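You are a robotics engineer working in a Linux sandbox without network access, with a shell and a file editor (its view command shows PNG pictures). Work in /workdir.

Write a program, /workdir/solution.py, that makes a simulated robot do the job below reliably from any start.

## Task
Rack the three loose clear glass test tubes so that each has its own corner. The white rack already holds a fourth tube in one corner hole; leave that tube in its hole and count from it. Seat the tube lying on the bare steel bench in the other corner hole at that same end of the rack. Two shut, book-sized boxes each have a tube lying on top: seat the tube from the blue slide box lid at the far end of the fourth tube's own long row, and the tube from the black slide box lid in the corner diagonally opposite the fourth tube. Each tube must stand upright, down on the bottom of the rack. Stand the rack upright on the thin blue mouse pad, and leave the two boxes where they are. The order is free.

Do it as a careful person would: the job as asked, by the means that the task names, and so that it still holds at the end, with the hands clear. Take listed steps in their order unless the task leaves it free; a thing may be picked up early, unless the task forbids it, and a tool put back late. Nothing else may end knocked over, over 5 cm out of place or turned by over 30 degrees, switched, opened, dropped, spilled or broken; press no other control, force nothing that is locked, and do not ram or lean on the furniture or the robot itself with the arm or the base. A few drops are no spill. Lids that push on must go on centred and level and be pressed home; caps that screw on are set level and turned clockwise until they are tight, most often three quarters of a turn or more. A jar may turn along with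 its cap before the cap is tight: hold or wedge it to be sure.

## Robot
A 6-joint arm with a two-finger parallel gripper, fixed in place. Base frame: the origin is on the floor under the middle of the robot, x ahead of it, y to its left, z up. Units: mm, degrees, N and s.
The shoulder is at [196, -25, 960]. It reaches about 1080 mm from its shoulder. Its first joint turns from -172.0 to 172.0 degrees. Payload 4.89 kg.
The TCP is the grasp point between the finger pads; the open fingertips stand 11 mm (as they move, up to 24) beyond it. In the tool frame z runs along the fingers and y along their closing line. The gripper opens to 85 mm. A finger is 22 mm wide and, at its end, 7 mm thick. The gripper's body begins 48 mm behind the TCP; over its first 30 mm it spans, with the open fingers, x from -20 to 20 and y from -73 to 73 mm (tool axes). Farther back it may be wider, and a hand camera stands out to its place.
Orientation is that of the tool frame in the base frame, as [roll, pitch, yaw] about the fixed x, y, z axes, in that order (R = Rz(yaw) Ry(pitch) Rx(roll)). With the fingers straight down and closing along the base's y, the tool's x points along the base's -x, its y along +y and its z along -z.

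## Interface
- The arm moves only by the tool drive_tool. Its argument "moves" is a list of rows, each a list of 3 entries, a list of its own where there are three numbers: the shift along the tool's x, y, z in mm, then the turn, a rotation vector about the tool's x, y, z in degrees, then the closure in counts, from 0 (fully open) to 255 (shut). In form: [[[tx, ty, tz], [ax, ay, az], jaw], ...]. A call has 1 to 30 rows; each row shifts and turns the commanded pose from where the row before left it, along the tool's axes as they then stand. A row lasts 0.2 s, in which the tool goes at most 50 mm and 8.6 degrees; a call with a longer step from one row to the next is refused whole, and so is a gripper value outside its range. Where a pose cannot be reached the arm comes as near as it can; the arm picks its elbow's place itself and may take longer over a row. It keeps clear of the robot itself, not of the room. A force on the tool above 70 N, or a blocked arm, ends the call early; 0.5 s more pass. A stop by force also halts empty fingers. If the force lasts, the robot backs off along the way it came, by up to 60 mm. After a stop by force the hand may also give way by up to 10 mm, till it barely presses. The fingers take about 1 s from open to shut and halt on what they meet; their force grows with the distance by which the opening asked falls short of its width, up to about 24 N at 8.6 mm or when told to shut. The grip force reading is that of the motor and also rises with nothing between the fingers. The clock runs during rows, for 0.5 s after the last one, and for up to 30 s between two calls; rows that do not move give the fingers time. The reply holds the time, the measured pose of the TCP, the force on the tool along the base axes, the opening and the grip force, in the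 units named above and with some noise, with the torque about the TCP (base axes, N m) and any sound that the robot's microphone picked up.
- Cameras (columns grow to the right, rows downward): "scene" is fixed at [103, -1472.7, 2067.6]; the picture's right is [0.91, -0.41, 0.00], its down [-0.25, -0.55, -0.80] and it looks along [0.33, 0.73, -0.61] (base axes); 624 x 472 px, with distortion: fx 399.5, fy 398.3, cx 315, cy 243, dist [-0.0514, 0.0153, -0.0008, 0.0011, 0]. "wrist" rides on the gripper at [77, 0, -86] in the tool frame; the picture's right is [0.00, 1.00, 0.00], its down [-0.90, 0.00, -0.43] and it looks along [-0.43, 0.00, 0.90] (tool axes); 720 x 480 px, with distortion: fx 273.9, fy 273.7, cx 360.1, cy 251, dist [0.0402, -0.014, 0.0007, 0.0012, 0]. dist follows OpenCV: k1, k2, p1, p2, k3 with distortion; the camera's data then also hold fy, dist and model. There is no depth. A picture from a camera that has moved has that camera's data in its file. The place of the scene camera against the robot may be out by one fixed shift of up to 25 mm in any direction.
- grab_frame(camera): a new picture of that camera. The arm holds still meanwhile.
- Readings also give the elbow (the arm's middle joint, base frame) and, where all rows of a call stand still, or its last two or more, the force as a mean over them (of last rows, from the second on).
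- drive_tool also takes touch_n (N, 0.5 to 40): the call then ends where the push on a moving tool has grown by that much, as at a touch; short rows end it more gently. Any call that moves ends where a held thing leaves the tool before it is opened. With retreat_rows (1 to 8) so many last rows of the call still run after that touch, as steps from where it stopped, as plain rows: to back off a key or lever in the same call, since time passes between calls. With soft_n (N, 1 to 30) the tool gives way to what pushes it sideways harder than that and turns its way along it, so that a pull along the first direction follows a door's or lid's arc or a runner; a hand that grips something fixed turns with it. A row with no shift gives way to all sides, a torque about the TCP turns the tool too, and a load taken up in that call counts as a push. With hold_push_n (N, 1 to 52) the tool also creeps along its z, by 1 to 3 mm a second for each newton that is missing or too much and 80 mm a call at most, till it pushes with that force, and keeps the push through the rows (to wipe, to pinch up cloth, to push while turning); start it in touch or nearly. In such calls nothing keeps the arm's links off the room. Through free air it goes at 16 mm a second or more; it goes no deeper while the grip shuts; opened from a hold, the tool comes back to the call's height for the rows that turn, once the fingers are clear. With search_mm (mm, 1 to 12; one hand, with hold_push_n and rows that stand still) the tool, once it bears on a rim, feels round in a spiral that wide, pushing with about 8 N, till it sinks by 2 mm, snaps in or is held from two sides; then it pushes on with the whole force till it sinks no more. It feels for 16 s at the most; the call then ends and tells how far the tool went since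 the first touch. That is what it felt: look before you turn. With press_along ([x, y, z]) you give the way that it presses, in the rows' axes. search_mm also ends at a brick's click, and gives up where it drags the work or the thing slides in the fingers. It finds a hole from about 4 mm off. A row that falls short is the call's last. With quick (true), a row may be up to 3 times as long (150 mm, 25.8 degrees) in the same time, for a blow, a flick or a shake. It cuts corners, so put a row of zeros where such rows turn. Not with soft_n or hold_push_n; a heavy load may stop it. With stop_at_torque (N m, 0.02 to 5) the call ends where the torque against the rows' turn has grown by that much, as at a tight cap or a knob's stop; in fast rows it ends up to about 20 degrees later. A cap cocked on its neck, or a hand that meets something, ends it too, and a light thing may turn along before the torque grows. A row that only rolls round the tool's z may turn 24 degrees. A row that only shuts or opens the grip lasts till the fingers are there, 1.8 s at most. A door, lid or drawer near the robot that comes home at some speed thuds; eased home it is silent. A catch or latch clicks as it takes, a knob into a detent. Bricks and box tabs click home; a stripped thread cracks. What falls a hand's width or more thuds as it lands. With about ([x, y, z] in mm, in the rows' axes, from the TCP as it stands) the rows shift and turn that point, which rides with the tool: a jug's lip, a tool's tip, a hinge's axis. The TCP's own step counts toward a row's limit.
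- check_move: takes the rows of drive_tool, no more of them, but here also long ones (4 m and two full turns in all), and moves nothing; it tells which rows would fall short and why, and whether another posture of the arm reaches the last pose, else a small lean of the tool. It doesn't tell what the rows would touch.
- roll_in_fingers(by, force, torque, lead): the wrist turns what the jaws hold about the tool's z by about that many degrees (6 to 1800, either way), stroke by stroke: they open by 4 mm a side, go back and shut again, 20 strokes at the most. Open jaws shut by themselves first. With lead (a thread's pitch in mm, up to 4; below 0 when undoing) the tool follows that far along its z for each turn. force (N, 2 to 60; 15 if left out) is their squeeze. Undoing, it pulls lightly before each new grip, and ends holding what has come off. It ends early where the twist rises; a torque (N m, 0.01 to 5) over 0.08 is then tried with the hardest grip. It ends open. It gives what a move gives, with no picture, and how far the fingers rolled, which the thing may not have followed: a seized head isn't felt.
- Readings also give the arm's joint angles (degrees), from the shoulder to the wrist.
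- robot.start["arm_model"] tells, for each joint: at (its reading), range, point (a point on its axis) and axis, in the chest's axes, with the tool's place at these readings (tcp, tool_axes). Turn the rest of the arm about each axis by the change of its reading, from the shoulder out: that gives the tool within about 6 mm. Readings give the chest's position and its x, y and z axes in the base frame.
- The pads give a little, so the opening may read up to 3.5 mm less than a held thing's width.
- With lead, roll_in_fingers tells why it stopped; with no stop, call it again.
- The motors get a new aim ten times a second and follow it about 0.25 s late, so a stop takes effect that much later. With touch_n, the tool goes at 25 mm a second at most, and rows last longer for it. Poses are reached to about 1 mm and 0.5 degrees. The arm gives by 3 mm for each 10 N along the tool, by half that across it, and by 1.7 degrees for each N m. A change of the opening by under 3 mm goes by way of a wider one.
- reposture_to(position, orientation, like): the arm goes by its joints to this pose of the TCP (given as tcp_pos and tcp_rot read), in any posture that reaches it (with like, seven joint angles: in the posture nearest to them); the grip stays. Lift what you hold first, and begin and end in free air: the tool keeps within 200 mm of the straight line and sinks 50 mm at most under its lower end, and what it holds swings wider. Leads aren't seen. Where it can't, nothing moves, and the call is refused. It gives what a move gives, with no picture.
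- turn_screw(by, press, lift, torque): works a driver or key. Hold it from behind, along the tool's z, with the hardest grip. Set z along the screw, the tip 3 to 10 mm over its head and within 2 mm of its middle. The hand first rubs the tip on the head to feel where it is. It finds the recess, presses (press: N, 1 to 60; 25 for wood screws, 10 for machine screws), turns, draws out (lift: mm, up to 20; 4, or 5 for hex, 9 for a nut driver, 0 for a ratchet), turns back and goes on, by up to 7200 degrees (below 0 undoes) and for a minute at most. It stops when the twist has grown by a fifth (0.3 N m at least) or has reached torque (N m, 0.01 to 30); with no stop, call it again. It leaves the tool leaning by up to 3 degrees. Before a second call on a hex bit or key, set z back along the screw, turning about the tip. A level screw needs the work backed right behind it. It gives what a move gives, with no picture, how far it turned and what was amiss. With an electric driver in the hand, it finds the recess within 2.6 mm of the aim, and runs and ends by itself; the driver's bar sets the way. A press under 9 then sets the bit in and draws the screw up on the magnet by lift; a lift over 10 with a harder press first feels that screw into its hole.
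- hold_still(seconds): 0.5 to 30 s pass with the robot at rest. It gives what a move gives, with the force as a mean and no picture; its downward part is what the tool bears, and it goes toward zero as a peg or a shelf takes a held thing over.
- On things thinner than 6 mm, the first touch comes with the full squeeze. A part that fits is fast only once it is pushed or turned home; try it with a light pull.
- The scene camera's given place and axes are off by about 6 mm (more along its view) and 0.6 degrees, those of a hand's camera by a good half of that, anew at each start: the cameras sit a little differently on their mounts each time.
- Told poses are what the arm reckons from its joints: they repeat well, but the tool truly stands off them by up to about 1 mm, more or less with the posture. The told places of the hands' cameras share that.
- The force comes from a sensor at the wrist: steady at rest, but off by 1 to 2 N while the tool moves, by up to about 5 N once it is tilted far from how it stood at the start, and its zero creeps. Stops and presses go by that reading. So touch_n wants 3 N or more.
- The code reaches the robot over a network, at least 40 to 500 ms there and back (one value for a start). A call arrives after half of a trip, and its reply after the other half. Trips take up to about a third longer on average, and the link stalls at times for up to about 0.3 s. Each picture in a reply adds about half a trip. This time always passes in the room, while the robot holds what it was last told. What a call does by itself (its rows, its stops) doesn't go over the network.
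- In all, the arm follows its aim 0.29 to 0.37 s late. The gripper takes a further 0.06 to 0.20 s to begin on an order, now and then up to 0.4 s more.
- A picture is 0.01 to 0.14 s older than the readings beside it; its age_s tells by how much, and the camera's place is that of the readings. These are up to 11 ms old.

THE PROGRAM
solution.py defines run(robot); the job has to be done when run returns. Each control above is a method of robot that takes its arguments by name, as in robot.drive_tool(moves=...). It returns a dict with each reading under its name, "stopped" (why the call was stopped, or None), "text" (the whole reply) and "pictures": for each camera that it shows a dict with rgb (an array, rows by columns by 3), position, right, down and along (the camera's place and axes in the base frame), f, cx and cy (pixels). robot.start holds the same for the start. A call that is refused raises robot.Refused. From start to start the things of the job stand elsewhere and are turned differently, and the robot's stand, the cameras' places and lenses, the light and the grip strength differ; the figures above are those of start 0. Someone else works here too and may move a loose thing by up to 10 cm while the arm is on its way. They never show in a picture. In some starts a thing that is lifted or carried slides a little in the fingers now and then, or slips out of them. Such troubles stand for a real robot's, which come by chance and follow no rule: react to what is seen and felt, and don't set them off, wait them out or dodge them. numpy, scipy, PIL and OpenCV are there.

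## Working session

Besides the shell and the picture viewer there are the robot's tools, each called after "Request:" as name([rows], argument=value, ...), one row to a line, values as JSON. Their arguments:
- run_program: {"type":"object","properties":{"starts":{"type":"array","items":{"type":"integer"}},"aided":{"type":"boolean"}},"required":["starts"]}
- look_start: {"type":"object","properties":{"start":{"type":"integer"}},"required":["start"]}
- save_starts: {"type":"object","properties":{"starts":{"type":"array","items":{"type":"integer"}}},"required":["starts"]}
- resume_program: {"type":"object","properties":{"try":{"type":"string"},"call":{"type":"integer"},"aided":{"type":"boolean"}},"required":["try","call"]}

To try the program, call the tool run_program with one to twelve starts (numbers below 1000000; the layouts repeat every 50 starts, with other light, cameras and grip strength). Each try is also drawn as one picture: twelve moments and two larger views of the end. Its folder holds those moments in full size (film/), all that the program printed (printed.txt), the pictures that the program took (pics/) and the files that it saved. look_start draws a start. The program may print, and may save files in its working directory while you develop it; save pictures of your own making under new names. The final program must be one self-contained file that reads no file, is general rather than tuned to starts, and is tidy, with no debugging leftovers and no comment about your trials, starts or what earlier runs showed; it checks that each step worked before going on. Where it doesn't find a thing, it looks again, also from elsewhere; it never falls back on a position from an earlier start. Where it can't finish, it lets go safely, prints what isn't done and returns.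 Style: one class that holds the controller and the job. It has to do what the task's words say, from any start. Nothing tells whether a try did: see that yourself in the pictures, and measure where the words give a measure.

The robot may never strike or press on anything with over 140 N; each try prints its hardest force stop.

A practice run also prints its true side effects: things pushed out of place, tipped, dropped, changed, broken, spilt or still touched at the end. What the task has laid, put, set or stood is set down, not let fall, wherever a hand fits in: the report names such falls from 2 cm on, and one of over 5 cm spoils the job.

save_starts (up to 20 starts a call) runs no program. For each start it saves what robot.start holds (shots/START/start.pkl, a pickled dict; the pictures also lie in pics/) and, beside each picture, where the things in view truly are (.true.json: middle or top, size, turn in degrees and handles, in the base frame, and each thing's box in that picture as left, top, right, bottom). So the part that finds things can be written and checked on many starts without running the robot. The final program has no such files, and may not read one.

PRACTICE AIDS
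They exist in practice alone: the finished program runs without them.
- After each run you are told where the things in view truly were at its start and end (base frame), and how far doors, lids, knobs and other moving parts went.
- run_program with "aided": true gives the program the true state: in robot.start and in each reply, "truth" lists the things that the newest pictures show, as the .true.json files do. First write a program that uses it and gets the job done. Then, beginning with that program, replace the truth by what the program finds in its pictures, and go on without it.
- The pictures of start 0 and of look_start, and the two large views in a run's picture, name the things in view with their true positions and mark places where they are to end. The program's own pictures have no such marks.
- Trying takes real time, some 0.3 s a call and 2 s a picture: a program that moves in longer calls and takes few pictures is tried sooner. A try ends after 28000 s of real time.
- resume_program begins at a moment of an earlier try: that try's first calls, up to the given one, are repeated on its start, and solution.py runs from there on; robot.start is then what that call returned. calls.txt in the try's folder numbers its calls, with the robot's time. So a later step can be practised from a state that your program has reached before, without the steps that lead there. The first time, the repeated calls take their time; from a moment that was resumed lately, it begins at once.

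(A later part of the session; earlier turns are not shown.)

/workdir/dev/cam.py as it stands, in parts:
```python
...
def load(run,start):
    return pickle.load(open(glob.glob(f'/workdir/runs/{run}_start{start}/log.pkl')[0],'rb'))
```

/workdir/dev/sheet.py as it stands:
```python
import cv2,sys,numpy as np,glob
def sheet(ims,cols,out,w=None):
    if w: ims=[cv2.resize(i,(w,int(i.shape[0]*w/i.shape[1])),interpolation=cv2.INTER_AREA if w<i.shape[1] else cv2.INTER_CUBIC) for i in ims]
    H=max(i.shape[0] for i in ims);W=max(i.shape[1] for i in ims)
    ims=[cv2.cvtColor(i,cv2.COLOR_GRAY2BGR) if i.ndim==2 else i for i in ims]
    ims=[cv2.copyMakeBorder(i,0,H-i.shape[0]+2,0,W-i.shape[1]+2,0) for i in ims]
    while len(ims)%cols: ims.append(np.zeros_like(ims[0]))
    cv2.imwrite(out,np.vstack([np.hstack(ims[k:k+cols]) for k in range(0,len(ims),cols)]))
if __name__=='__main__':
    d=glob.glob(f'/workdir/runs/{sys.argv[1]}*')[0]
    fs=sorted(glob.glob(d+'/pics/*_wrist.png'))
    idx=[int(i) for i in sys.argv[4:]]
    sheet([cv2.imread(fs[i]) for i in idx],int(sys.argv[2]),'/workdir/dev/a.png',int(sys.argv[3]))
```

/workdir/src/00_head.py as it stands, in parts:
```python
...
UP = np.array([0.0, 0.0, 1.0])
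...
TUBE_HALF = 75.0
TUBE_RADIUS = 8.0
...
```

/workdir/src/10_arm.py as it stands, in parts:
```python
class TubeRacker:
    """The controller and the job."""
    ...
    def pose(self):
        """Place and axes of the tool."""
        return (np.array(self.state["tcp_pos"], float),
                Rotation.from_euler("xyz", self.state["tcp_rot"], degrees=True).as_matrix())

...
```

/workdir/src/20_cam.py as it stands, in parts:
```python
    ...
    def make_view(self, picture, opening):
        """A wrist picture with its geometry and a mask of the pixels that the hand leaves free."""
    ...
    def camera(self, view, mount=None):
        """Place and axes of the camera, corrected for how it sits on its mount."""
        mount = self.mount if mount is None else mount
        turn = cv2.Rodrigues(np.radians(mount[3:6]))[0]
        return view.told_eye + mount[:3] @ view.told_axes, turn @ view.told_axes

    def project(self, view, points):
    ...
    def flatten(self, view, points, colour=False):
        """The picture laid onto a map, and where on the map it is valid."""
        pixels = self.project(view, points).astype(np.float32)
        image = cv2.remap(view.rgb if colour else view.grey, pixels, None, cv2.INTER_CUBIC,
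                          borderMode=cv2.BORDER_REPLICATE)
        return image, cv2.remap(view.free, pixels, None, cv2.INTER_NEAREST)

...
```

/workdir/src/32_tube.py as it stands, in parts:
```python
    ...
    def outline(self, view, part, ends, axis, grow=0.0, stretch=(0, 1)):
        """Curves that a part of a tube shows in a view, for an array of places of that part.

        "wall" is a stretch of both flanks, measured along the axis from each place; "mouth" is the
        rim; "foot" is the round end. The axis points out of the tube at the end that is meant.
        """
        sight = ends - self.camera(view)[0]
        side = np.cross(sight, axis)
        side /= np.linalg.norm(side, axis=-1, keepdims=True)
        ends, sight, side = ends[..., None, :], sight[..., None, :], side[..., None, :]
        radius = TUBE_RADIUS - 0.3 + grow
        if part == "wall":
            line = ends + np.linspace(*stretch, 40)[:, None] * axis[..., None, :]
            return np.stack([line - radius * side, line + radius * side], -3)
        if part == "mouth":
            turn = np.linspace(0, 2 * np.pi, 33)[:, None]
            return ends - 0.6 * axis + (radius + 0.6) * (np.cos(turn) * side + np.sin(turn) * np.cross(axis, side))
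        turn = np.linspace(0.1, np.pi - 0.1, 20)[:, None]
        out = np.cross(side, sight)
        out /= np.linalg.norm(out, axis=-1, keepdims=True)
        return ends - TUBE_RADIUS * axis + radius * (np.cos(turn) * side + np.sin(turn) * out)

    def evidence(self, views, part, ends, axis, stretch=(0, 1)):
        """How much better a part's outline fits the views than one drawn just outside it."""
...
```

View /workdir/dev/a.png

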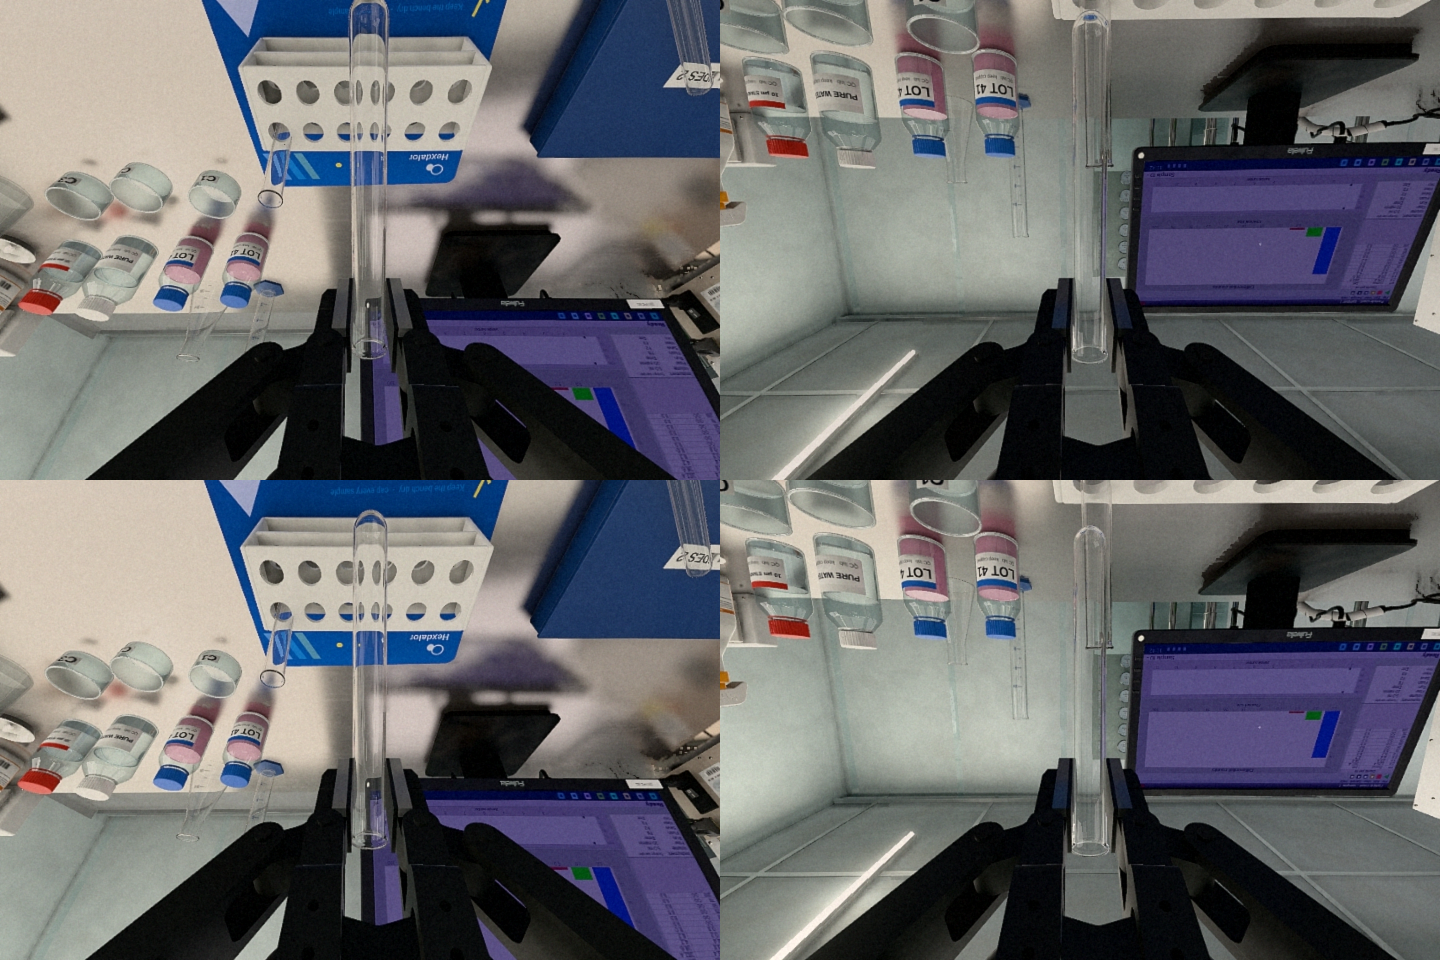

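```bash
cd /workdir && grep -A1 "held err\|feel" runs/009_start8/trace.txt | grep "held err\|feel.*True\|seat" | grep -v "tilt [345]" | cut -c1-150 | sed -n 1,60p; python3 - <<'E'
import pickle,cv2,numpy as np,sys,glob
ims=[]
for s in (0,1,3,4,5,6,7,8):
    L=pickle.load(open(f'runs/009_start{s}/log.pkl','rb'))
    H=[l for l in L if l['held'] is not None and hasattr(l['held'],'axis')]
    for l in (H[1],H[-1]):
        im=cv2.imdecode(l['pic']['rgb'],1)
        ims.append(cv2.resize(im[:400,335:405],None,fx=1.4,fy=2.2,interpolation=cv2.INTER_CUBIC))
cv2.imwrite('dev/a.png',np.hstack(ims)[...,::-1])
E
```

```text
    feel([ -0.  -0. -14.]) True p=[756.7, -462.7, 920.3] F=[0.6, 0.5, 1.3] w=67.6
    view26 call108 held err(tool) [ 1.81 -1.01  0.75] tilt 90 yaw 61.0 want 89.9
    feel([ -0.  -0. -20.],0.70) True p=[679.5, -490.3, 986.4] F=[-0.9, -3.4, 6.8] w=16.0
      feel([ -0.  -0. -11.],0.70) True p=[450.5, -662.2, 875.1] F=[-0.6, 0.8, 1.0] w=14.4
    view35 call174 held err(tool) [-3.51 -0.28  1.2 ] tilt 96 yaw 135.0 want 89.9
    feel([ -0.  -0. -16.],1.00) True p=[808.3, -404.6, 1051.1] F=[0.1, -2.8, 6.7] w=16.0
    view37 call185 held err(tool) [-4.51 -0.97  0.64] tilt 97 yaw 138.0 want 89.6
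    feel([ -0.  -0. -16.],1.00) True p=[808.8, -405.6, 1051.0] F=[-0.4, -2.9, 7.7] w=16.0
    view39 call196 held err(tool) [-4.85 -0.82  1.  ] tilt 98 yaw 134.0 want 89.7
    feel([ -0.  -0. -16.],1.00) True p=[808.7, -404.7, 1049.8] F=[0.3, -3.2, 7.9] w=16.0
  < seat False
    feel([ -0.  -0. -32.],2.50) True p=[398.5, -653.1, 889.1] F=[-0.3, -0.2, 1.8] w=16.0
    view44 call232 held err(tool) [-0.9  -0.58  1.33] tilt 92 yaw 124.0 want 89.7
    feel([ -0.  -0. -16.],1.00) True p=[809.7, -405.7, 1051.1] F=[-0.3, -2.9, 6.4] w=16.0
    view46 call243 held err(tool) [-0.67 -0.64  1.38] tilt 92 yaw 134.0 want 89.9
    feel([ -0.  -0. -20.],0.70) True p=[809.9, -404.2, 984.5] F=[-0.1, -3.5, 7.3] w=16.0
    view53 call284 held err(tool) [-1.68 -0.3   1.09] tilt 94 yaw 136.0 want 89.8
    feel([ -0.  -0. -16.],1.00) True p=[786.0, -381.8, 1052.3] F=[-0.2, -3.2, 6.5] w=16.0
    view55 call295 held err(tool) [-1.47 -0.63  1.28] tilt 94 yaw 137.0 want 89.7
    feel([ -0.  -0. -16.],1.00) True p=[786.5, -382.4, 1053.3] F=[-2.4, -3.2, 6.8] w=16.0
    view57 call306 held err(tool) [-4.5  -0.16  0.73] tilt 98 yaw 133.0 want 89.7
    feel([ -0.  -0. -16.],1.00) True p=[786.4, -381.8, 1050.2] F=[-0.3, -2.9, 6.7] w=16.0
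  < seat False
    feel([ -0.  -0. -32.],2.50) True p=[397.2, -651.1, 889.7] F=[-0.9, -0.5, 1.7] w=16.0
    view64 call346 held err(tool) [-2.46 -0.68  0.94] tilt 93 yaw 131.0 want 89.7
    feel([ -0.  -0. -16.],1.00) True p=[786.1, -381.9, 1052.6] F=[-0.3, -2.0, 7.3] w=16.0
    view66 call357 held err(tool) [-2.67 -0.83  1.35] tilt 93 yaw 134.0 want 89.6
    feel([ -0.  -0. -16.],1.00) True p=[785.4, -381.3, 1051.5] F=[-1.0, -2.5, 7.4] w=16.0
    view68 call368 held err(tool) [-2.08 -0.3   1.39] tilt 93 yaw 131.0 want 90.0
    feel([ -0.  -0. -16.],1.00) True p=[785.1, -382.4, 1052.1] F=[-0.2, -2.2, 7.0] w=16.0
  < seat False
    feel([ -0.  -0. -11.],0.70) True p=[397.7, -652.5, 884.4] F=[-0.6, -0.2, 3.5] w=16.0
    view73 call405 held err(tool) [ 0.93 -1.33  1.83] tilt 91 yaw 126.0 want 90.0
    feel([ -0.  -0. -16.],1.00) True p=[786.1, -383.0, 1053.4] F=[-0.4, -2.8, 6.8] w=16.0
    view75 call416 held err(tool) [ 0.43 -1.06  1.96] tilt 92 yaw 123.0 want 89.6
    feel([ -0.  -0. -16.],1.00) True p=[786.4, -382.2, 1053.7] F=[-1.1, -3.0, 7.7] w=16.0
    view77 call427 held err(tool) [ 0.23 -1.67  2.15] tilt 91 yaw 123.0 want 89.8
    feel([ -0.  -0. -16.],1.00) True p=[787.1, -383.0, 1054.0] F=[-1.7, -3.4, 7.7] w=16.0
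  < seat False
    feel([ -0.  -0. -11.],0.70) True p=[395.3, -651.4, 877.5] F=[-0.3, -1.1, 3.8] w=16.0
    view82 call464 held err(tool) [ 0.32 -0.9   0.55] tilt 90 yaw 82.0 want 89.9
    feel([ -0.  -0. -20.],0.70) True p=[786.2, -382.4, 985.2] F=[0.1, -3.4, 7.7] w=16.0
```

View /workdir/dev/a.png

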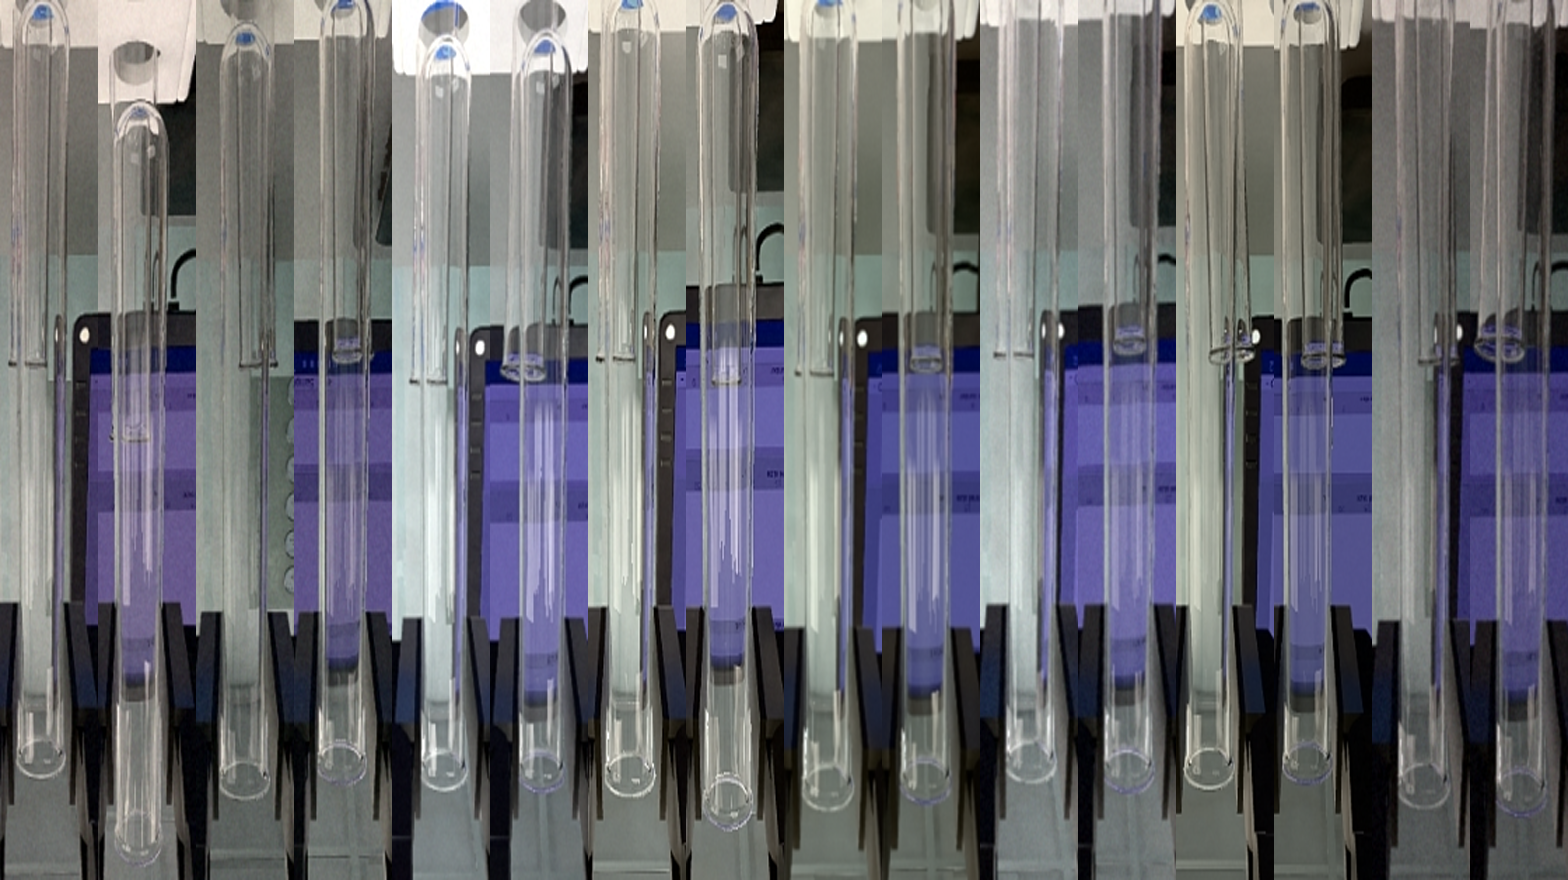

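```bash
cd /workdir && python3 - <<'E'
import re
p='src/32_tube.py';s=open(p).read()
old=s[s.index("        ends, sight, side = ends[..., None, :]"):s.index("        if part == \"mouth\":")]
new='''        ends, axis, sight, side = (vectors[..., None, :] for vectors in (ends, axis, sight, side))
        radius = TUBE_RADIUS - 0.3 + grow
        if part == "wall":
            line = ends + np.linspace(*stretch, 40)[:, None] * axis
            return np.stack([line - radius * side, line + radius * side], -3)
'''
s=s.replace(old,new)
open(p,'w').write(s)
E
cat > dev/lg.py <<'E'
import glob,pickle,sys,time,json
import numpy as np,cv2
from sheet import sheet
src=''.join(open(f).read() for f in sorted(glob.glob('/workdir/src/[0-9]*.py')))
exec(compile(src,'job','exec'))
np.set_printoptions(precision=1,suppress=True,linewidth=200)
def load(run): return pickle.load(open(f'/workdir/runs/{run}/log.pkl','rb'))
def at(l):
    j=TubeRacker.__new__(TubeRacker)
    for k in 'held mount bench things tubes edge filled'.split(): setattr(j,k,pickle.loads(pickle.dumps(l[k])))
    j.base=np.array([60.,0,0])
    j.state=dict(tcp_pos=l['pose'][0],tcp_rot=Rotation.from_matrix(l['pose'][1]).as_euler('xyz',degrees=True),gripper_width=l['w'])
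    pic=dict(l['pic']);pic['rgb']=cv2.imdecode(pic['rgb'],1)
    return j,j.make_view(pic,l['w'])
def held_truth(l):
    p,R=l['pose'];c=p+R@l['held'].middle
    t=min((t for t in l['truth'] if t['name']=='test tube'),key=lambda t:np.linalg.norm(t['centre']-c))
    a=R@l['held'].axis
    # tilt is the elevation measured in the hand's plane
    h=np.cross(R[:,1],UP);h/=np.linalg.norm(h)
    if t['tilt']<80:
        h=h*np.sign(h@a);ax=np.cos(np.radians(t['tilt']))*h+np.sin(np.radians(t['tilt']))*UP
    else:
        h=-h*np.sign(h@R[:,2]);h=-h
        ax=np.cos(np.radians(t['tilt']))*h+np.sin(np.radians(t['tilt']))*UP
    return R.T@(t['centre']-p),R.T@ax,t
E
cat > dev/t_held0.py <<'E'
from lg import *
for s in (1,7,8):
    for i,l in enumerate(load(f'009_start{s}')):
        if l['held'] is None or not hasattr(l['held'],'axis'): continue
        m,a,t=held_truth(l);h=l['held']
        along=-(h.middle-[0,0,17])@h.axis
        pad=h.middle+along*h.axis
        n=np.array([a[2],0,-a[0]])
        print(s,i,t['tilt'],'dpitch %.1f'%np.degrees(np.cross(h.axis,a)[1]),'perp %.1f'%((m-pad)@n),'slide %.1f'%((m-pad)@a+along),end=' | ')
    print()
E
cd dev && python3 t_held0.py
```

```text
1 19 40 dpitch -0.1 perp -0.6 slide -0.0 | 1 20 94 dpitch -4.0 perp -1.3 slide 1.4 | 1 21 45 dpitch -5.3 perp -2.1 slide 1.2 | 1 22 95 dpitch -5.0 perp -1.6 slide 1.6 | 1 23 45 dpitch -5.1 perp -1.9 slide 1.1 | 1 24 96 dpitch -5.6 perp -2.1 slide 1.5 | 1 28 40 dpitch 0.1 perp -0.4 slide -0.7 | 1 29 94 dpitch -3.8 perp -1.4 slide -0.1 | 1 30 45 dpitch -5.0 perp -1.3 slide 1.4 | 1 31 95 dpitch -5.1 perp -1.9 slide 1.1 | 1 32 45 dpitch -4.7 perp -1.9 slide 1.7 | 1 33 95 dpitch -5.2 perp -2.4 slide 1.3 | 1 37 48 dpitch -8.0 perp -2.1 slide 1.3 | 1 38 98 dpitch -8.0 perp -2.1 slide 1.3 | 1 39 48 dpitch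 -8.0 perp -1.9 slide 1.5 | 1 40 98 dpitch -8.3 perp -2.2 slide 1.4 | 1 41 49 dpitch -8.9 perp -3.2 slide 2.1 | 1 42 102 dpitch -12.3 perp -4.7 slide 4.6 | 1 46 43 dpitch -2.9 perp -1.5 slide -0.3 | 1 47 93 dpitch -3.0 perp -1.2 slide -0.8 | 1 48 43 dpitch -2.5 perp -0.4 slide -0.8 | 1 49 96 dpitch -6.1 perp -1.5 slide 1.5 | 1 50 47 dpitch -6.8 perp -2.6 slide 1.4 | 1 51 96 dpitch -6.0 perp -1.6 slide 1.4 | 1 55 44 dpitch -4.0 perp -1.3 slide -0.8 | 1 56 94 dpitch -4.4 perp -2.0 slide 0.9 | 1 57 45 dpitch -4.9 perp -2.7 slide 0.9 | 1 58 95 dpitch -4.6 perp -2.6 slide 1.1 | 1 59 46 dpitch -6.2 perp -3.3 slide 1.2 | 1 60 96 dpitch -6.1 perp -2.6 slide 1.7 | 1 64 40 dpitch -0.1 perp -1.0 slide -0.9 | 1 65 90 dpitch -0.1 perp -0.3 slide -1.2 | 1 70 40 dpitch 0.1 perp -0.5 slide -1.5 | 1 71 90 dpitch 0.3 perp 0.2 slide -0.3 | 1 76 42 dpitch -6.6 perp -2.4 slide 2.0 | 1 77 98 dpitch -8.0 perp -3.7 slide 3.7 | 1 78 43 dpitch -7.8 perp -2.7 slide 3.4 | 1 79 98 dpitch -8.1 perp -3.8 slide 3.9 | 1 80 44 dpitch -8.7 perp -4.5 slide 4.1 | 1 81 98 dpitch -7.9 perp -3.6 slide 4.1 | 1 85 40 dpitch -0.1 perp -1.0 slide -0.7 | 1 86 90 dpitch 0.3 perp -0.3 slide -1.3 | 
7 18 40 dpitch 0.0 perp -0.9 slide 0.5 | 7 19 90 dpitch 0.1 perp -0.6 slide 0.4 | 7 25 40 dpitch -0.4 perp -1.9 slide -2.4 | 7 26 90 dpitch -0.2 perp -1.8 slide -1.7 | 7 35 43 dpitch -3.2 perp -2.0 slide -0.2 | 7 36 93 dpitch -3.1 perp -2.0 slide -0.7 | 7 37 43 dpitch -3.0 perp -1.6 slide -0.6 | 7 38 93 dpitch -2.9 perp -1.8 slide -0.8 | 7 39 43 dpitch -2.8 perp -1.1 slide -0.4 | 7 40 93 dpitch -3.2 perp -1.9 slide -0.4 | 7 44 40 dpitch 0.2 perp -0.6 slide -1.8 | 7 45 90 dpitch -0.1 perp -1.2 slide -1.6 | 
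8 25 40 dpitch -0.0 perp -0.1 slide -1.1 | 8 26 90 dpitch 0.1 perp 0.3 slide -1.9 | 8 34 43 dpitch -3.0 perp 0.3 slide 1.5 | 8 35 96 dpitch -6.1 perp -2.8 slide 3.1 | 8 36 47 dpitch -7.4 perp -3.1 slide 5.0 | 8 37 97 dpitch -7.1 perp -3.8 slide 4.3 | 8 38 47 dpitch -7.2 perp -3.3 slide 5.1 | 8 39 98 dpitch -7.7 perp -3.8 slide 4.5 | 8 43 43 dpitch -2.5 perp -0.6 slide 0.8 | 8 44 92 dpitch -2.0 perp -0.2 slide 0.5 | 8 45 43 dpitch -2.5 perp -0.7 slide 0.5 | 8 46 92 dpitch -1.9 perp -0.1 slide 0.3 | 8 52 44 dpitch -4.0 perp -1.5 slide 1.2 | 8 53 94 dpitch -4.1 perp -1.9 slide 1.3 | 8 54 44 dpitch -3.8 perp -1.4 slide 1.9 | 8 55 94 dpitch -3.7 perp -1.5 slide 1.1 | 8 56 45 dpitch -4.7 perp -1.9 slide 3.0 | 8 57 98 dpitch -7.9 perp -4.3 slide 4.3 | 8 63 59 dpitch -18.4 perp -12.9 slide 3.0 | 8 64 93 dpitch -2.7 perp -0.6 slide 2.1 | 8 65 59 dpitch -18.7 perp -13.4 slide 4.4 | 8 66 93 dpitch -3.2 perp -0.6 slide 2.2 | 8 67 59 dpitch -18.7 perp -12.8 slide 4.6 | 8 68 93 dpitch -3.0 perp -0.6 slide 1.6 | 8 72 58 dpitch -18.0 perp -13.8 slide 1.5 | 8 73 91 dpitch -1.0 perp 0.6 slide -1.4 | 8 74 57 dpitch -16.8 perp -12.8 slide 1.1 | 8 75 92 dpitch -1.6 perp 0.4 slide -0.9 | 8 76 57 dpitch -17.1 perp -12.8 slide 0.8 | 8 77 91 dpitch -1.0 perp 1.2 slide -0.8 | 8 81 57 dpitch -16.5 perp -13.3 slide 2.0 | 8 82 90 dpitch 0.1 perp 0.5 slide -0.4 | 
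```

```bash
cd /workdir && grep "view6[2-6]\|view81" runs/009_start8/trace.txt | cut -c1-200; sed -n 338,348p runs/009_start8/calls.txt | cut -c1-300; cat > src/34_held.py <<'E'

    def fit_held(self, view):
        """Middle and axis of the held tube in the tool frame, and how well its ends and flanks fit.

        The pads leave it free only to slide and to swing in the plane between them.
        """
        place, axes = self.pose()
        view.free[1:-1, 1:-1] = 1
        middle, axis, across = place + axes @ self.held.middle, axes @ self.held.axis, axes[:, 1]

        def pairs(*ranges):
            return [values.reshape(-1, 1) for values in np.meshgrid(*(np.arange(*span) for span in ranges))]

        def walls(mouths, ups):
            return self.evidence([view], "wall", mouths, ups, (-135, -50))

        mouth = middle + TUBE_HALF * axis
        for swing in (20.0, 2.5):
            near, far = pairs((-2, 2.1, 0.2), (-3, 3.1, 0.2))
            mouths, ups = mouth + near * across, axis + (near - far) * across / (2 * TUBE_HALF)
            best = (walls(mouths, ups) - 0.02 * (near - far)[:, 0] ** 2).argmax()
            mouth, axis = mouths[best], ups[best]
            sight = (mouth - self.camera(view)[0]) / np.linalg.norm(mouth - self.camera(view)[0])
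            slide, depth = pairs((-14, 14, 0.25), (-4, 4.1, 2))
            mouths = mouth + slide * axis + depth * sight
            mouth = mouths[self.evidence([view], "mouth", mouths, axis).argmax()]
            sight = (mouth - self.camera(view)[0]) / np.linalg.norm(mouth - self.camera(view)[0])
            turn, depth = pairs((-swing, swing, swing / 80), (-9, 9.1, 0.6))
            mouths = mouth + depth * sight
            ups = np.cos(np.radians(turn)) * axis + np.sin(np.radians(turn)) * np.cross(across, axis)
            parts = np.array([self.evidence([view], "mouth", mouths, ups),
                              self.evidence([view], "foot", mouths - 2 * TUBE_HALF * ups, -ups), walls(mouths, ups)])
            best = (WEIGHTS @ parts).argmax()
            mouth, axis = mouths[best], ups[best]
        return Record(middle=axes.T @ (mouth - TUBE_HALF * axis - place), axis=axes.T @ axis, scores=parts[:, best])
E
cat > dev/t_held.py <<'E'
import lg
from lg import *
lg.WEIGHTS=np.array([1,1,2.])
E=[]
for s in sys.argv[1:]:
    for i,l in enumerate(load(s)):
        if l['held'] is None or not hasattr(l['held'],'axis'): continue
        m,a,t=held_truth(l)
        if t['tilt']<80: continue
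        j,v=at(l);t0=time.time();f=j.fit_held(v)
        n=np.array([a[2],0,-a[0]]);d=(f.middle-75*f.axis)-(m-75*a)
        row=j.project(v,l['pose'][0]+l['pose'][1]@(m-75*a))[1]
        e=[np.degrees(np.cross(a,f.axis)[1]),d@n,d@a,d[1]];E.append(e)
        print(s[4:],i,t['tilt'],'row %.0f'%row,'err pitch,perp,axial,y',np.array(e),np.round(f.scores*100),'%.1fs'%(time.time()-t0))
E=np.array(E);print(E.mean(0),E.std(0))
E
cd dev && python3 t_held.py 009_start{0,1,3,4,5,6,7,8}
```

```text
    fit_tube((view62),{at=[ 444.7 -654.2  858.6] yaw=170.88 score=0.51 ends=0.42 sure=0.22},12) -> {at=[ 444.  -653.5  858.6] yaw=170.08 score=0.49 ends=0.40 sure=0.15}
    view63 call341 held err(tool) [-1.9  -1.1   2.07] tilt 59 yaw -45.0 want 40.3
    note_rack((view63),[ 758.4 -461.4  853.6],130) -> {at=[ 758.3 -461.2  853.6] yaw=405.10 score=0.80}
    view64 call346 held err(tool) [-2.46 -0.68  0.94] tilt 93 yaw 131.0 want 89.7
    view65 call352 held err(tool) [-2.8  -1.14  1.1 ] tilt 59 yaw -45.0 want 40.0
    note_rack((view65),[ 758.3 -461.2  853.6],130) -> {at=[ 758.3 -461.5  853.6] yaw=404.94 score=0.82}
    view66 call357 held err(tool) [-2.67 -0.83  1.35] tilt 93 yaw 134.0 want 89.6
    view81 call459 held err(tool) [-0.24 -0.6   0.55] tilt 57 yaw -44.0 want 40.3
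    note_rack((view81),[ 758.5 -461.3  853.6],130) -> {at=[ 758.6 -461.4  853.6] yaw=405.20 score=0.81}
338 771.4 s drive_tool
339 777.5 s drive_tool
340 779.0 s hold_still
341 779.3 s grab_frame
342 784.6 s drive_tool
343 786.1 s drive_tool
344 787.6 s drive_tool
345 788.8 s hold_still
346 789.0 s grab_frame
347 791.5 s drive_tool
348 794.9 s drive_tool
start0 26 90 row -4 err pitch,perp,axial,y [0.6 0.  0.4 0.4] [45. 43. 50.] 0.5s
start0 32 90 row -8 err pitch,perp,axial,y [ 0.9 -0.8  2.1  0.8] [29. 67. 72.] 0.4s
start0 38 89 row 45 err pitch,perp,axial,y [-0.6  1.   0.   0.6] [36. 61. 64.] 0.4s
start1 20 94 row 15 err pitch,perp,axial,y [ 3.7 -6.1  3.4  1.1] [38. 52. 59.] 0.5s
start1 22 95 row 20 err pitch,perp,axial,y [ 4.3 -6.4  3.1  1.7] [26. 56. 55.] 0.4s
start1 24 96 row 20 err pitch,perp,axial,y [  8.4 -11.4   7.1   1.2] [39. 58. 58.] 0.4s
start1 29 94 row 13 err pitch,perp,axial,y [ 1.6 -2.1  2.5  2. ] [43. 53. 56.] 0.4s
start1 31 95 row 20 err pitch,perp,axial,y [ 4.8 -6.9  4.8  1.3] [41. 50. 64.] 0.4s
start1 33 95 row 20 err pitch,perp,axial,y [ 5.  -7.1  4.2  1.3] [35. 57. 55.] 0.4s
start1 38 98 row 30 err pitch,perp,axial,y [  6.3 -11.6   4.1   2. ] [37. 40. 61.] 0.4s
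start1 40 98 row 31 err pitch,perp,axial,y [ 4.6 -6.6  3.9  1.2] [43. 52. 60.] 0.4s
start1 42 102 row 48 err pitch,perp,axial,y [ 6.4 -6.7  5.3  1.2] [32. 64. 61.] 0.4s
start1 47 93 row 9 err pitch,perp,axial,y [ 1.1 -1.   2.2  1.3] [41. 45. 66.] 0.4s
start1 49 96 row 26 err pitch,perp,axial,y [ 2.6 -4.6  2.6  1.5] [46. 57. 58.] 0.4s
start1 51 96 row 25 err pitch,perp,axial,y [ 3.9 -6.   3.4  1.9] [44. 60. 58.] 0.4s
start1 56 94 row 18 err pitch,perp,axial,y [ 3.6 -5.9  3.5  1.6] [42. 46. 62.] 0.4s
start1 58 95 row 18 err pitch,perp,axial,y [ 1.9 -3.2  1.9  1.8] [31. 60. 57.] 0.4s
start1 60 96 row 24 err pitch,perp,axial,y [ 4.3 -6.5  4.2  1.5] [43. 57. 62.] 0.4s
start1 65 90 row -3 err pitch,perp,axial,y [ 1.2 -2.9  1.7  1. ] [39. 65. 56.] 0.4s
start1 71 90 row -3 err pitch,perp,axial,y [ 0.7 -2.7  1.3  1.1] [44. 74. 72.] 0.4s
start1 77 98 row 16 err pitch,perp,axial,y [ 3.3 -4.2  3.4  1.3] [37. 57. 74.] 0.4s
start1 79 98 row 17 err pitch,perp,axial,y [ 5.9 -9.1  6.8  1.8] [38. 53. 73.] 0.4s
start1 81 98 row 15 err pitch,perp,axial,y [ 6.8 -9.5  6.8  1. ] [20. 64. 71.] 0.4s
start1 86 90 row -8 err pitch,perp,axial,y [ 0.9 -1.6  2.4  1.2] [46. 60. 71.] 0.4s
start3 25 90 row 12 err pitch,perp,axial,y [-0.5 -4.7 -1.8  1.2] [45. 59. 59.] 0.4s
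start3 31 90 row 11 err pitch,perp,axial,y [ 2.4 -2.3  2.9  2.2] [33. 73. 75.] 0.4s
start3 37 90 row 13 err pitch,perp,axial,y [-0.7  0.3  0.9  2.8] [22. 51. 63.] 0.4s
start4 21 90 row -9 err pitch,perp,axial,y [ 2.9 -3.2  3.5  0.7] [38. 56. 56.] 0.4s
start4 30 90 row -11 err pitch,perp,axial,y [0.8 0.1 2.2 1. ] [45. 61. 78.] 0.4s
start4 36 90 row -1 err pitch,perp,axial,y [-1.3  1.4 -0.8  1.9] [46. 61. 78.] 0.4s
start5 22 90 row -15 err pitch,perp,axial,y [-2.9  4.9 -1.  -0.2] [41. 46. 56.] 0.4s
start5 28 90 row -11 err pitch,perp,axial,y [ 1.4 -0.2  2.2  0.9] [31. 76. 75.] 0.4s
start5 34 90 row -19 err pitch,perp,axial,y [-10.   16.4  -5.6   0.5] [27. 42. 74.] 0.4s
start6 21 90 row -25 err pitch,perp,axial,y [-6.2 12.4  1.   1.2] [31. 26. 51.] 0.4s
start6 27 90 row -29 err pitch,perp,axial,y [-1.3  5.6  2.6  1. ] [45. 40. 70.] 0.4s
start6 33 90 row -24 err pitch,perp,axial,y [-0.6  4.5  2.9  2.3] [43. 52. 70.] 0.4s
start7 19 90 row -4 err pitch,perp,axial,y [-4.4  6.2 -1.1 -0.9] [26. 46. 52.] 0.4s
start7 26 90 row -16 err pitch,perp,axial,y [1.5 1.5 2.9 0. ] [38. 51. 77.] 0.4s
start7 36 93 row 4 err pitch,perp,axial,y [-4.1  2.7 -3.3  0.2] [30. 54. 76.] 0.4s
start7 38 93 row 3 err pitch,perp,axial,y [ 3.9 -4.1  3.9  1. ] [31. 50. 69.] 0.3s
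start7 40 93 row 5 err pitch,perp,axial,y [ 5.1 -4.5  4.9 -0.8] [31. 51. 66.] 0.4s
start7 45 90 row -9 err pitch,perp,axial,y [ 2.  -1.5  2.6 -0.5] [30. 52. 67.] 0.4s
start8 26 90 row -25 err pitch,perp,axial,y [-2.9  5.4  0.8  0.9] [33. 32. 59.] 0.4s
start8 35 96 row 10 err pitch,perp,axial,y [-0.3  1.6  1.   0.1] [24. 65. 66.] 0.4s
start8 37 97 row 15 err pitch,perp,axial,y [-10.4  23.7 -15.4   2.3] [13. 60. 63.] 0.4s
start8 39 98 row 18 err pitch,perp,axial,y [-1.7  2.6  1.2  0.8] [23. 62. 63.] 0.4s
start8 44 92 row -8 err pitch,perp,axial,y [-5.4  8.2 -3.   0.8] [15. 68. 49.] 0.4s
start8 46 92 row -8 err pitch,perp,axial,y [0.1 0.  1.9 1.5] [32. 68. 70.] 0.4s
start8 53 94 row 2 err pitch,perp,axial,y [ 3.1 -2.8  4.6  1.3] [35. 46. 68.] 0.4s
start8 55 94 row -0 err pitch,perp,axial,y [ 2.8 -2.1  4.7  1.7] [37. 54. 68.] 0.4s
start8 57 98 row 20 err pitch,perp,axial,y [ 5.9 -5.9  7.  -1.1] [25. 55. 67.] 0.4s
start8 64 93 row -1 err pitch,perp,axial,y [ 2.2 -3.4  4.3  1. ] [22. 53. 58.] 0.4s
start8 66 93 row 3 err pitch,perp,axial,y [ 2.4 -4.3  3.7  1.5] [26. 46. 59.] 0.4s
start8 68 93 row -0 err pitch,perp,axial,y [ 2.3 -2.8  4.7  0.8] [27. 55. 57.] 0.4s
start8 73 91 row -22 err pitch,perp,axial,y [-0.   2.1  4.   2.3] [43. 43. 62.] 0.4s
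start8 75 92 row -16 err pitch,perp,axial,y [0.5 0.7 2.7 1.9] [39. 31. 61.] 0.4s
start8 77 91 row -18 err pitch,perp,axial,y [0.2 1.5 3.7 2.2] [40. 39. 61.] 0.4s
start8 82 90 row -19 err pitch,perp,axial,y [-3.1  6.3  0.7  2. ] [42. 38. 60.] 0.4s
[ 1.1 -1.   2.2  1.1] [3.7 6.2 3.4 0.8]
```

```bash
cd /workdir/dev && cat > t_rect.py <<'E'
from lg import *
ims=[]
for s,idx in ((1,(65,20,38,42)),(3,(25,31)),(8,(26,39,57)),(0,(38,)),(4,(21,)),(7,(36,))):
    L=load(f'009_start{s}')
    for i in idx:
        l=L[i];j,v=at(l);p,R=l['pose'];m,a,t=held_truth(l);m=m*[1,0,1]
        tt=np.arange(-85,85,0.2)[:,None,None];r=np.arange(-13,13,0.1)[None,:,None]
        P=p+(m+tt*a+r*np.array([0,1,0]))@R.T
        im,_=j.flatten(v,P,True);im=np.clip(im*220/np.percentile(im,98),0,255).astype(np.uint8)
        im=cv2.resize(im,(130,850),interpolation=cv2.INTER_AREA)
        for y in range(0,850,50):
            for x in (25,105): im[y:y+4,x]=(255,0,0)
        im[50,50:80]=im[800,50:80]=(255,0,0)
        ims.append(im)
cv2.imwrite('a.png',np.hstack(ims)[...,::-1])
E
python3 t_rect.py
```

```text
(no output)
```

View /workdir/dev/a.png

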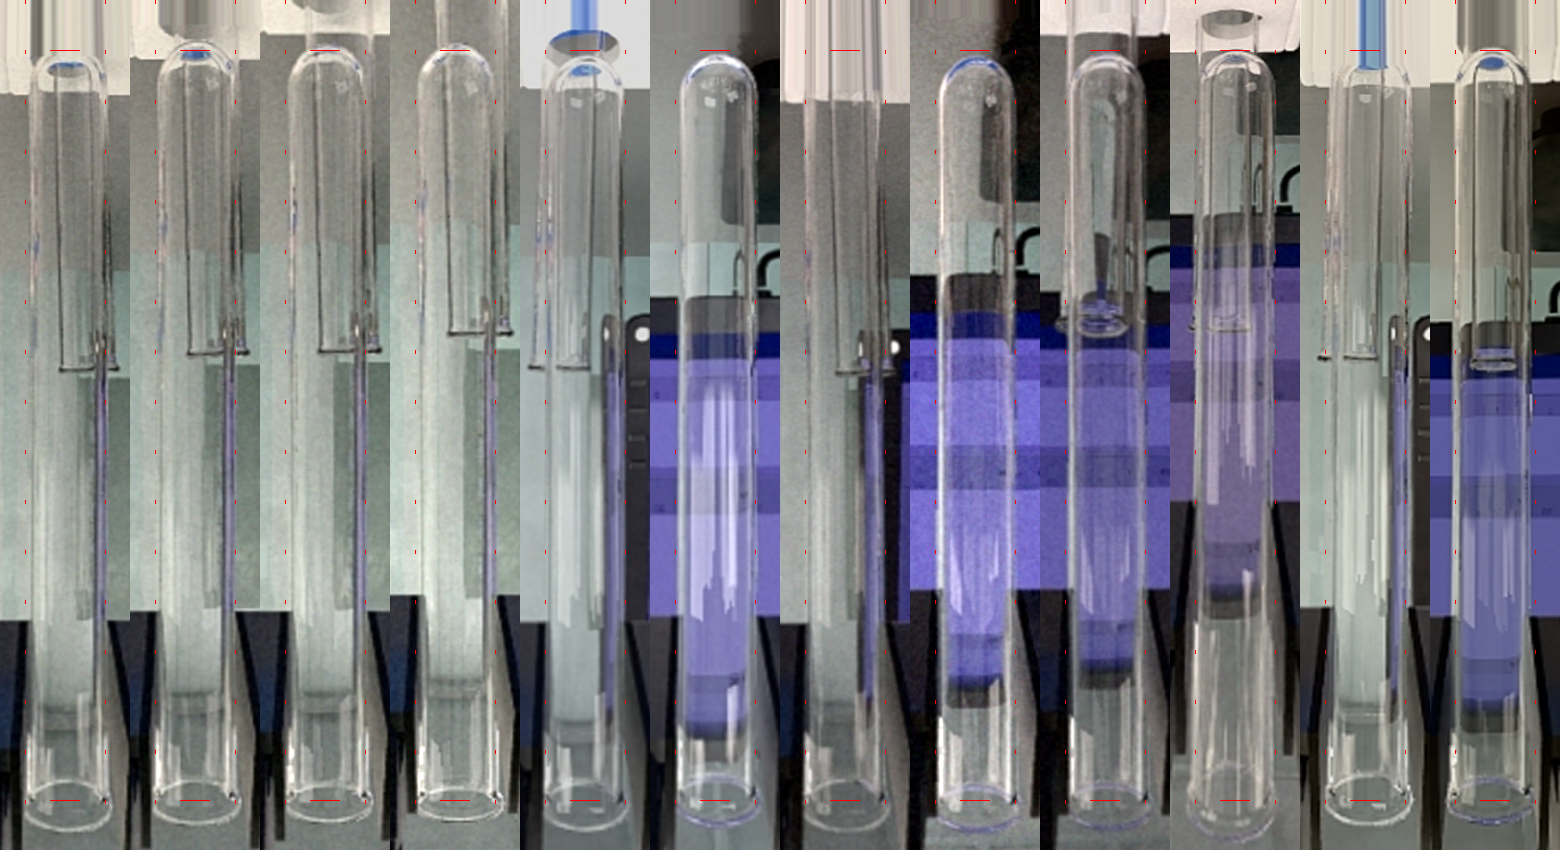

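```bash
cd /workdir && cat > src/34_held.py <<'E'

    def fit_held(self, view):
        """Middle and axis of the held tube in the tool frame, and how clearly its two ends show there.

        Between the pads a tube can only slide along itself and swing about their edge.
        """
        place, axes = self.pose()
        view.free[1:-1, 1:-1] = 1
        held = self.held
        slide, swing = np.meshgrid(np.arange(-12, 12.1, 0.4), np.radians(np.arange(-20, 8.1, 0.25)))
        slide, swing = slide.reshape(-1, 1), swing.reshape(-1, 1)
        ups = np.cos(swing) * held.axis + np.sin(swing) * np.cross([0, 1, 0], held.axis)
        middles = held.pivot + (slide + (held.middle - held.pivot) @ held.axis) * ups
        clear = np.array([np.max([self.evidence([view], part, place + (middles + side * TUBE_HALF * ups + [0, y, 0]) @ axes.T,
                                       side * ups @ axes.T) for y in (-0.6, 0, 0.6)], 0)
                          for part, side in (("mouth", 1), ("foot", -1))])
        best = (clear.sum(0) - 0.008 * np.abs(slide[:, 0]) - 0.2 * np.abs(swing[:, 0])).argmax()
        return Record(middle=middles[best], axis=ups[best], scores=clear[:, best])
E
cat > dev/t_held.py <<'E'
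import lg
from lg import *
E=[]
PIV=float(sys.argv[1])
for s in sys.argv[2:]:
    for i,l in enumerate(load(s)):
        if l['held'] is None or not hasattr(l['held'],'axis'): continue
        m,a,t=held_truth(l)
        if t['tilt']<80: continue
        j,v=at(l);t0=time.time()
        h=j.held;h.pivot=h.middle+(PIV-h.middle[0])/h.axis[0]*h.axis
        f=j.fit_held(v)
        n=np.array([a[2],0,-a[0]]);d=(f.middle-75*f.axis)-(m-75*a)
        row=j.project(v,l['pose'][0]+l['pose'][1]@(m-75*a))[1]
        e=[np.degrees(np.cross(a,f.axis)[1]),d@n,d@a,(f.middle-m)@n]
        if row>4:E.append(e)
        if row>-4:print(s[4:],i,t['tilt'],'row %.0f'%row,'err pitch,perp,axial,mid',np.array(e),np.round(f.scores*100),'%.1fs'%(time.time()-t0))
        else: print(s[4:],i,'%.1f'%((f.middle+75*f.axis-m-75*a)@a),np.round(f.scores*100),end='|')
E=np.array(E);print(E.mean(0),E.std(0))
E
cd dev && python3 t_held.py 11 009_start{0,1,3,4,5,6,7,8}
```

```text
start0 26 -0.1 [46. 51.]|start0 32 1.6 [35. 70.]|start0 38 89 row 45 err pitch,perp,axial,mid [-2.5  5.1 -1.   1.8] [36. 57.] 0.4s
start1 20 94 row 15 err pitch,perp,axial,mid [ 1.7 -2.9  1.9 -0.6] [47. 57.] 0.4s
start1 22 95 row 20 err pitch,perp,axial,mid [ 3.7 -6.5  3.1 -1.6] [41. 60.] 0.3s
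start1 24 96 row 20 err pitch,perp,axial,mid [ 4.6 -7.6  4.1 -1.6] [42. 62.] 0.4s
start1 29 94 row 13 err pitch,perp,axial,mid [ 0.3 -0.   1.7  0.4] [47. 51.] 0.3s
start1 31 95 row 20 err pitch,perp,axial,mid [ 1.8 -2.7  2.7 -0.3] [41. 58.] 0.4s
start1 33 95 row 20 err pitch,perp,axial,mid [ 2.9 -4.3  2.5 -0.4] [43. 53.] 0.4s
start1 38 98 row 30 err pitch,perp,axial,mid [-1.3  2.8  0.8  1.2] [44. 56.] 0.4s
start1 40 98 row 31 err pitch,perp,axial,mid [ 0.8 -1.1  1.2 -0.1] [43. 57.] 0.3s
start1 42 102 row 48 err pitch,perp,axial,mid [ 2.1 -1.9  3.   0.9] [44. 66.] 0.3s
start1 47 93 row 9 err pitch,perp,axial,mid [0.2 0.  1.3 0.4] [42. 50.] 0.4s
start1 49 96 row 26 err pitch,perp,axial,mid [ 3.8 -7.   3.2 -2. ] [43. 65.] 0.4s
start1 51 96 row 25 err pitch,perp,axial,mid [ 3.  -5.4  2.4 -1.4] [45. 55.] 0.4s
start1 56 94 row 18 err pitch,perp,axial,mid [ 3.4 -5.3  3.3 -0.9] [46. 52.] 0.4s
start1 58 95 row 18 err pitch,perp,axial,mid [ 3.8 -5.5  3.5 -0.5] [44. 60.] 0.3s
start1 60 96 row 24 err pitch,perp,axial,mid [ 5.8 -9.4  5.3 -1.8] [40. 64.] 0.3s
start1 65 90 row -3 err pitch,perp,axial,mid [ 1.1 -1.8  2.  -0.4] [53. 51.] 0.4s
start1 71 90 row -3 err pitch,perp,axial,mid [ 3.7 -7.2  3.7 -2.3] [43. 62.] 0.3s
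start1 77 98 row 16 err pitch,perp,axial,mid [ 6.2 -9.2  4.2 -1.1] [30. 56.] 0.4s
start1 79 98 row 17 err pitch,perp,axial,mid [ 5.6 -7.9  5.5 -0.6] [26. 72.] 0.4s
start1 81 98 row 15 err pitch,perp,axial,mid [ 5.9 -8.5  6.2 -0.8] [29. 63.] 0.4s
start1 86 2.9 [46. 50.]|start3 25 90 row 12 err pitch,perp,axial,mid [-1.5  2.5  0.8  0.6] [37. 57.] 0.3s
start3 31 90 row 11 err pitch,perp,axial,mid [-0.8  3.   0.7  2. ] [31. 74.] 0.3s
start3 37 90 row 13 err pitch,perp,axial,mid [-0.4  1.7  0.2  1.1] [25. 59.] 0.3s
start4 21 -0.3 [43. 57.]|start4 30 0.8 [45. 61.]|start4 36 90 row -1 err pitch,perp,axial,mid [ 3.5 -5.9  3.7 -1.3] [47. 54.] 0.3s
start5 22 -0.2 [47. 49.]|start5 28 -0.5 [38. 74.]|start5 34 -0.3 [38. 45.]|start6 21 2.2 [35. 38.]|start6 27 0.5 [39. 38.]|start6 33 0.8 [40. 35.]|start7 19 90 row -4 err pitch,perp,axial,mid [ 0.4 -0.1  1.2  0.4] [40. 53.] 0.3s
start7 26 0.9 [40. 43.]|start7 36 93 row 4 err pitch,perp,axial,mid [0.3 0.6 1.9 1.1] [28. 53.] 0.3s
start7 38 93 row 3 err pitch,perp,axial,mid [ 1.6 -1.9  2.8  0.2] [28. 52.] 0.3s
start7 40 93 row 5 err pitch,perp,axial,mid [0.2 0.9 1.6 1.1] [27. 51.] 0.3s
start7 45 1.6 [39. 61.]|start8 26 -0.2 [37. 37.]|start8 35 96 row 10 err pitch,perp,axial,mid [-0.4  2.3  0.9  1.7] [33. 69.] 0.3s
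start8 37 97 row 15 err pitch,perp,axial,mid [ 3.8 -4.7  4.   0.3] [30. 69.] 0.3s
start8 39 98 row 18 err pitch,perp,axial,mid [ 2.4 -2.3  4.1  0.9] [33. 64.] 0.3s
start8 44 1.1 [34. 70.]|start8 46 1.3 [37. 70.]|start8 53 94 row 2 err pitch,perp,axial,mid [-0.1  1.3  1.5  1.1] [34. 51.] 0.3s
start8 55 94 row -0 err pitch,perp,axial,mid [ 1.5 -2.1  2.6 -0.2] [34. 53.] 0.3s
start8 57 98 row 20 err pitch,perp,axial,mid [1.1 0.5 3.8 2. ] [29. 58.] 0.3s
start8 64 93 row -1 err pitch,perp,axial,mid [-0.6  1.1  1.9  0.4] [30. 58.] 0.3s
start8 66 93 row 3 err pitch,perp,axial,mid [-0.8  1.4  1.4  0.4] [30. 45.] 0.3s
start8 68 93 row -0 err pitch,perp,axial,mid [-0.  -0.1  2.8 -0.1] [36. 58.] 0.3s
start8 73 0.9 [35. 44.]|start8 75 -0.7 [38. 40.]|start8 77 -0.5 [35. 47.]|start8 82 0.4 [44. 31.]|[ 2.1 -2.7  2.6  0. ] [2.4 4.2 1.7 1.2]
```

```bash
cd /workdir/dev && cat > t_rect.py <<'E'
from lg import *
ims=[]
for s,idx in ((1,(19,20,21,24,37,38,41,42,49,60,76,77,81)),(3,(24,25,31,37)),(8,(35,36,37,57)),(0,(37,38)),(7,(36,))):
    L=load(f'009_start{s}')
    for i in idx:
        l=L[i];j,v=at(l);p,R=l['pose'];m,a,t=held_truth(l);m=m*[1,0,1]
        x0,y0,K=335,0,3.6
        im=cv2.resize(v.rgb[:80,x0:x0+70],None,fx=K,fy=K,interpolation=cv2.INTER_CUBIC)
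        im=np.clip(im*240/np.percentile(im,99),0,255).astype(np.uint8).copy()
        c=j.project(v,j.outline(v,'foot',(p+R@(m-75*a))[None],-(R@a),0.3))[0]
        for q in c[::3]: cv2.circle(im,tuple(np.int32((q-[x0,y0]+.5)*K)),1,(255,0,0),-1)
        cv2.putText(im,f'{s}:{i}',(2,280),0,0.5,(255,255,0))
        ims.append(im)
cv2.imwrite('a.png',np.vstack([np.hstack(ims[k:k+6]) for k in range(0,24,6)])[...,::-1])
E
python3 t_rect.py
```

```text
(no output)
```

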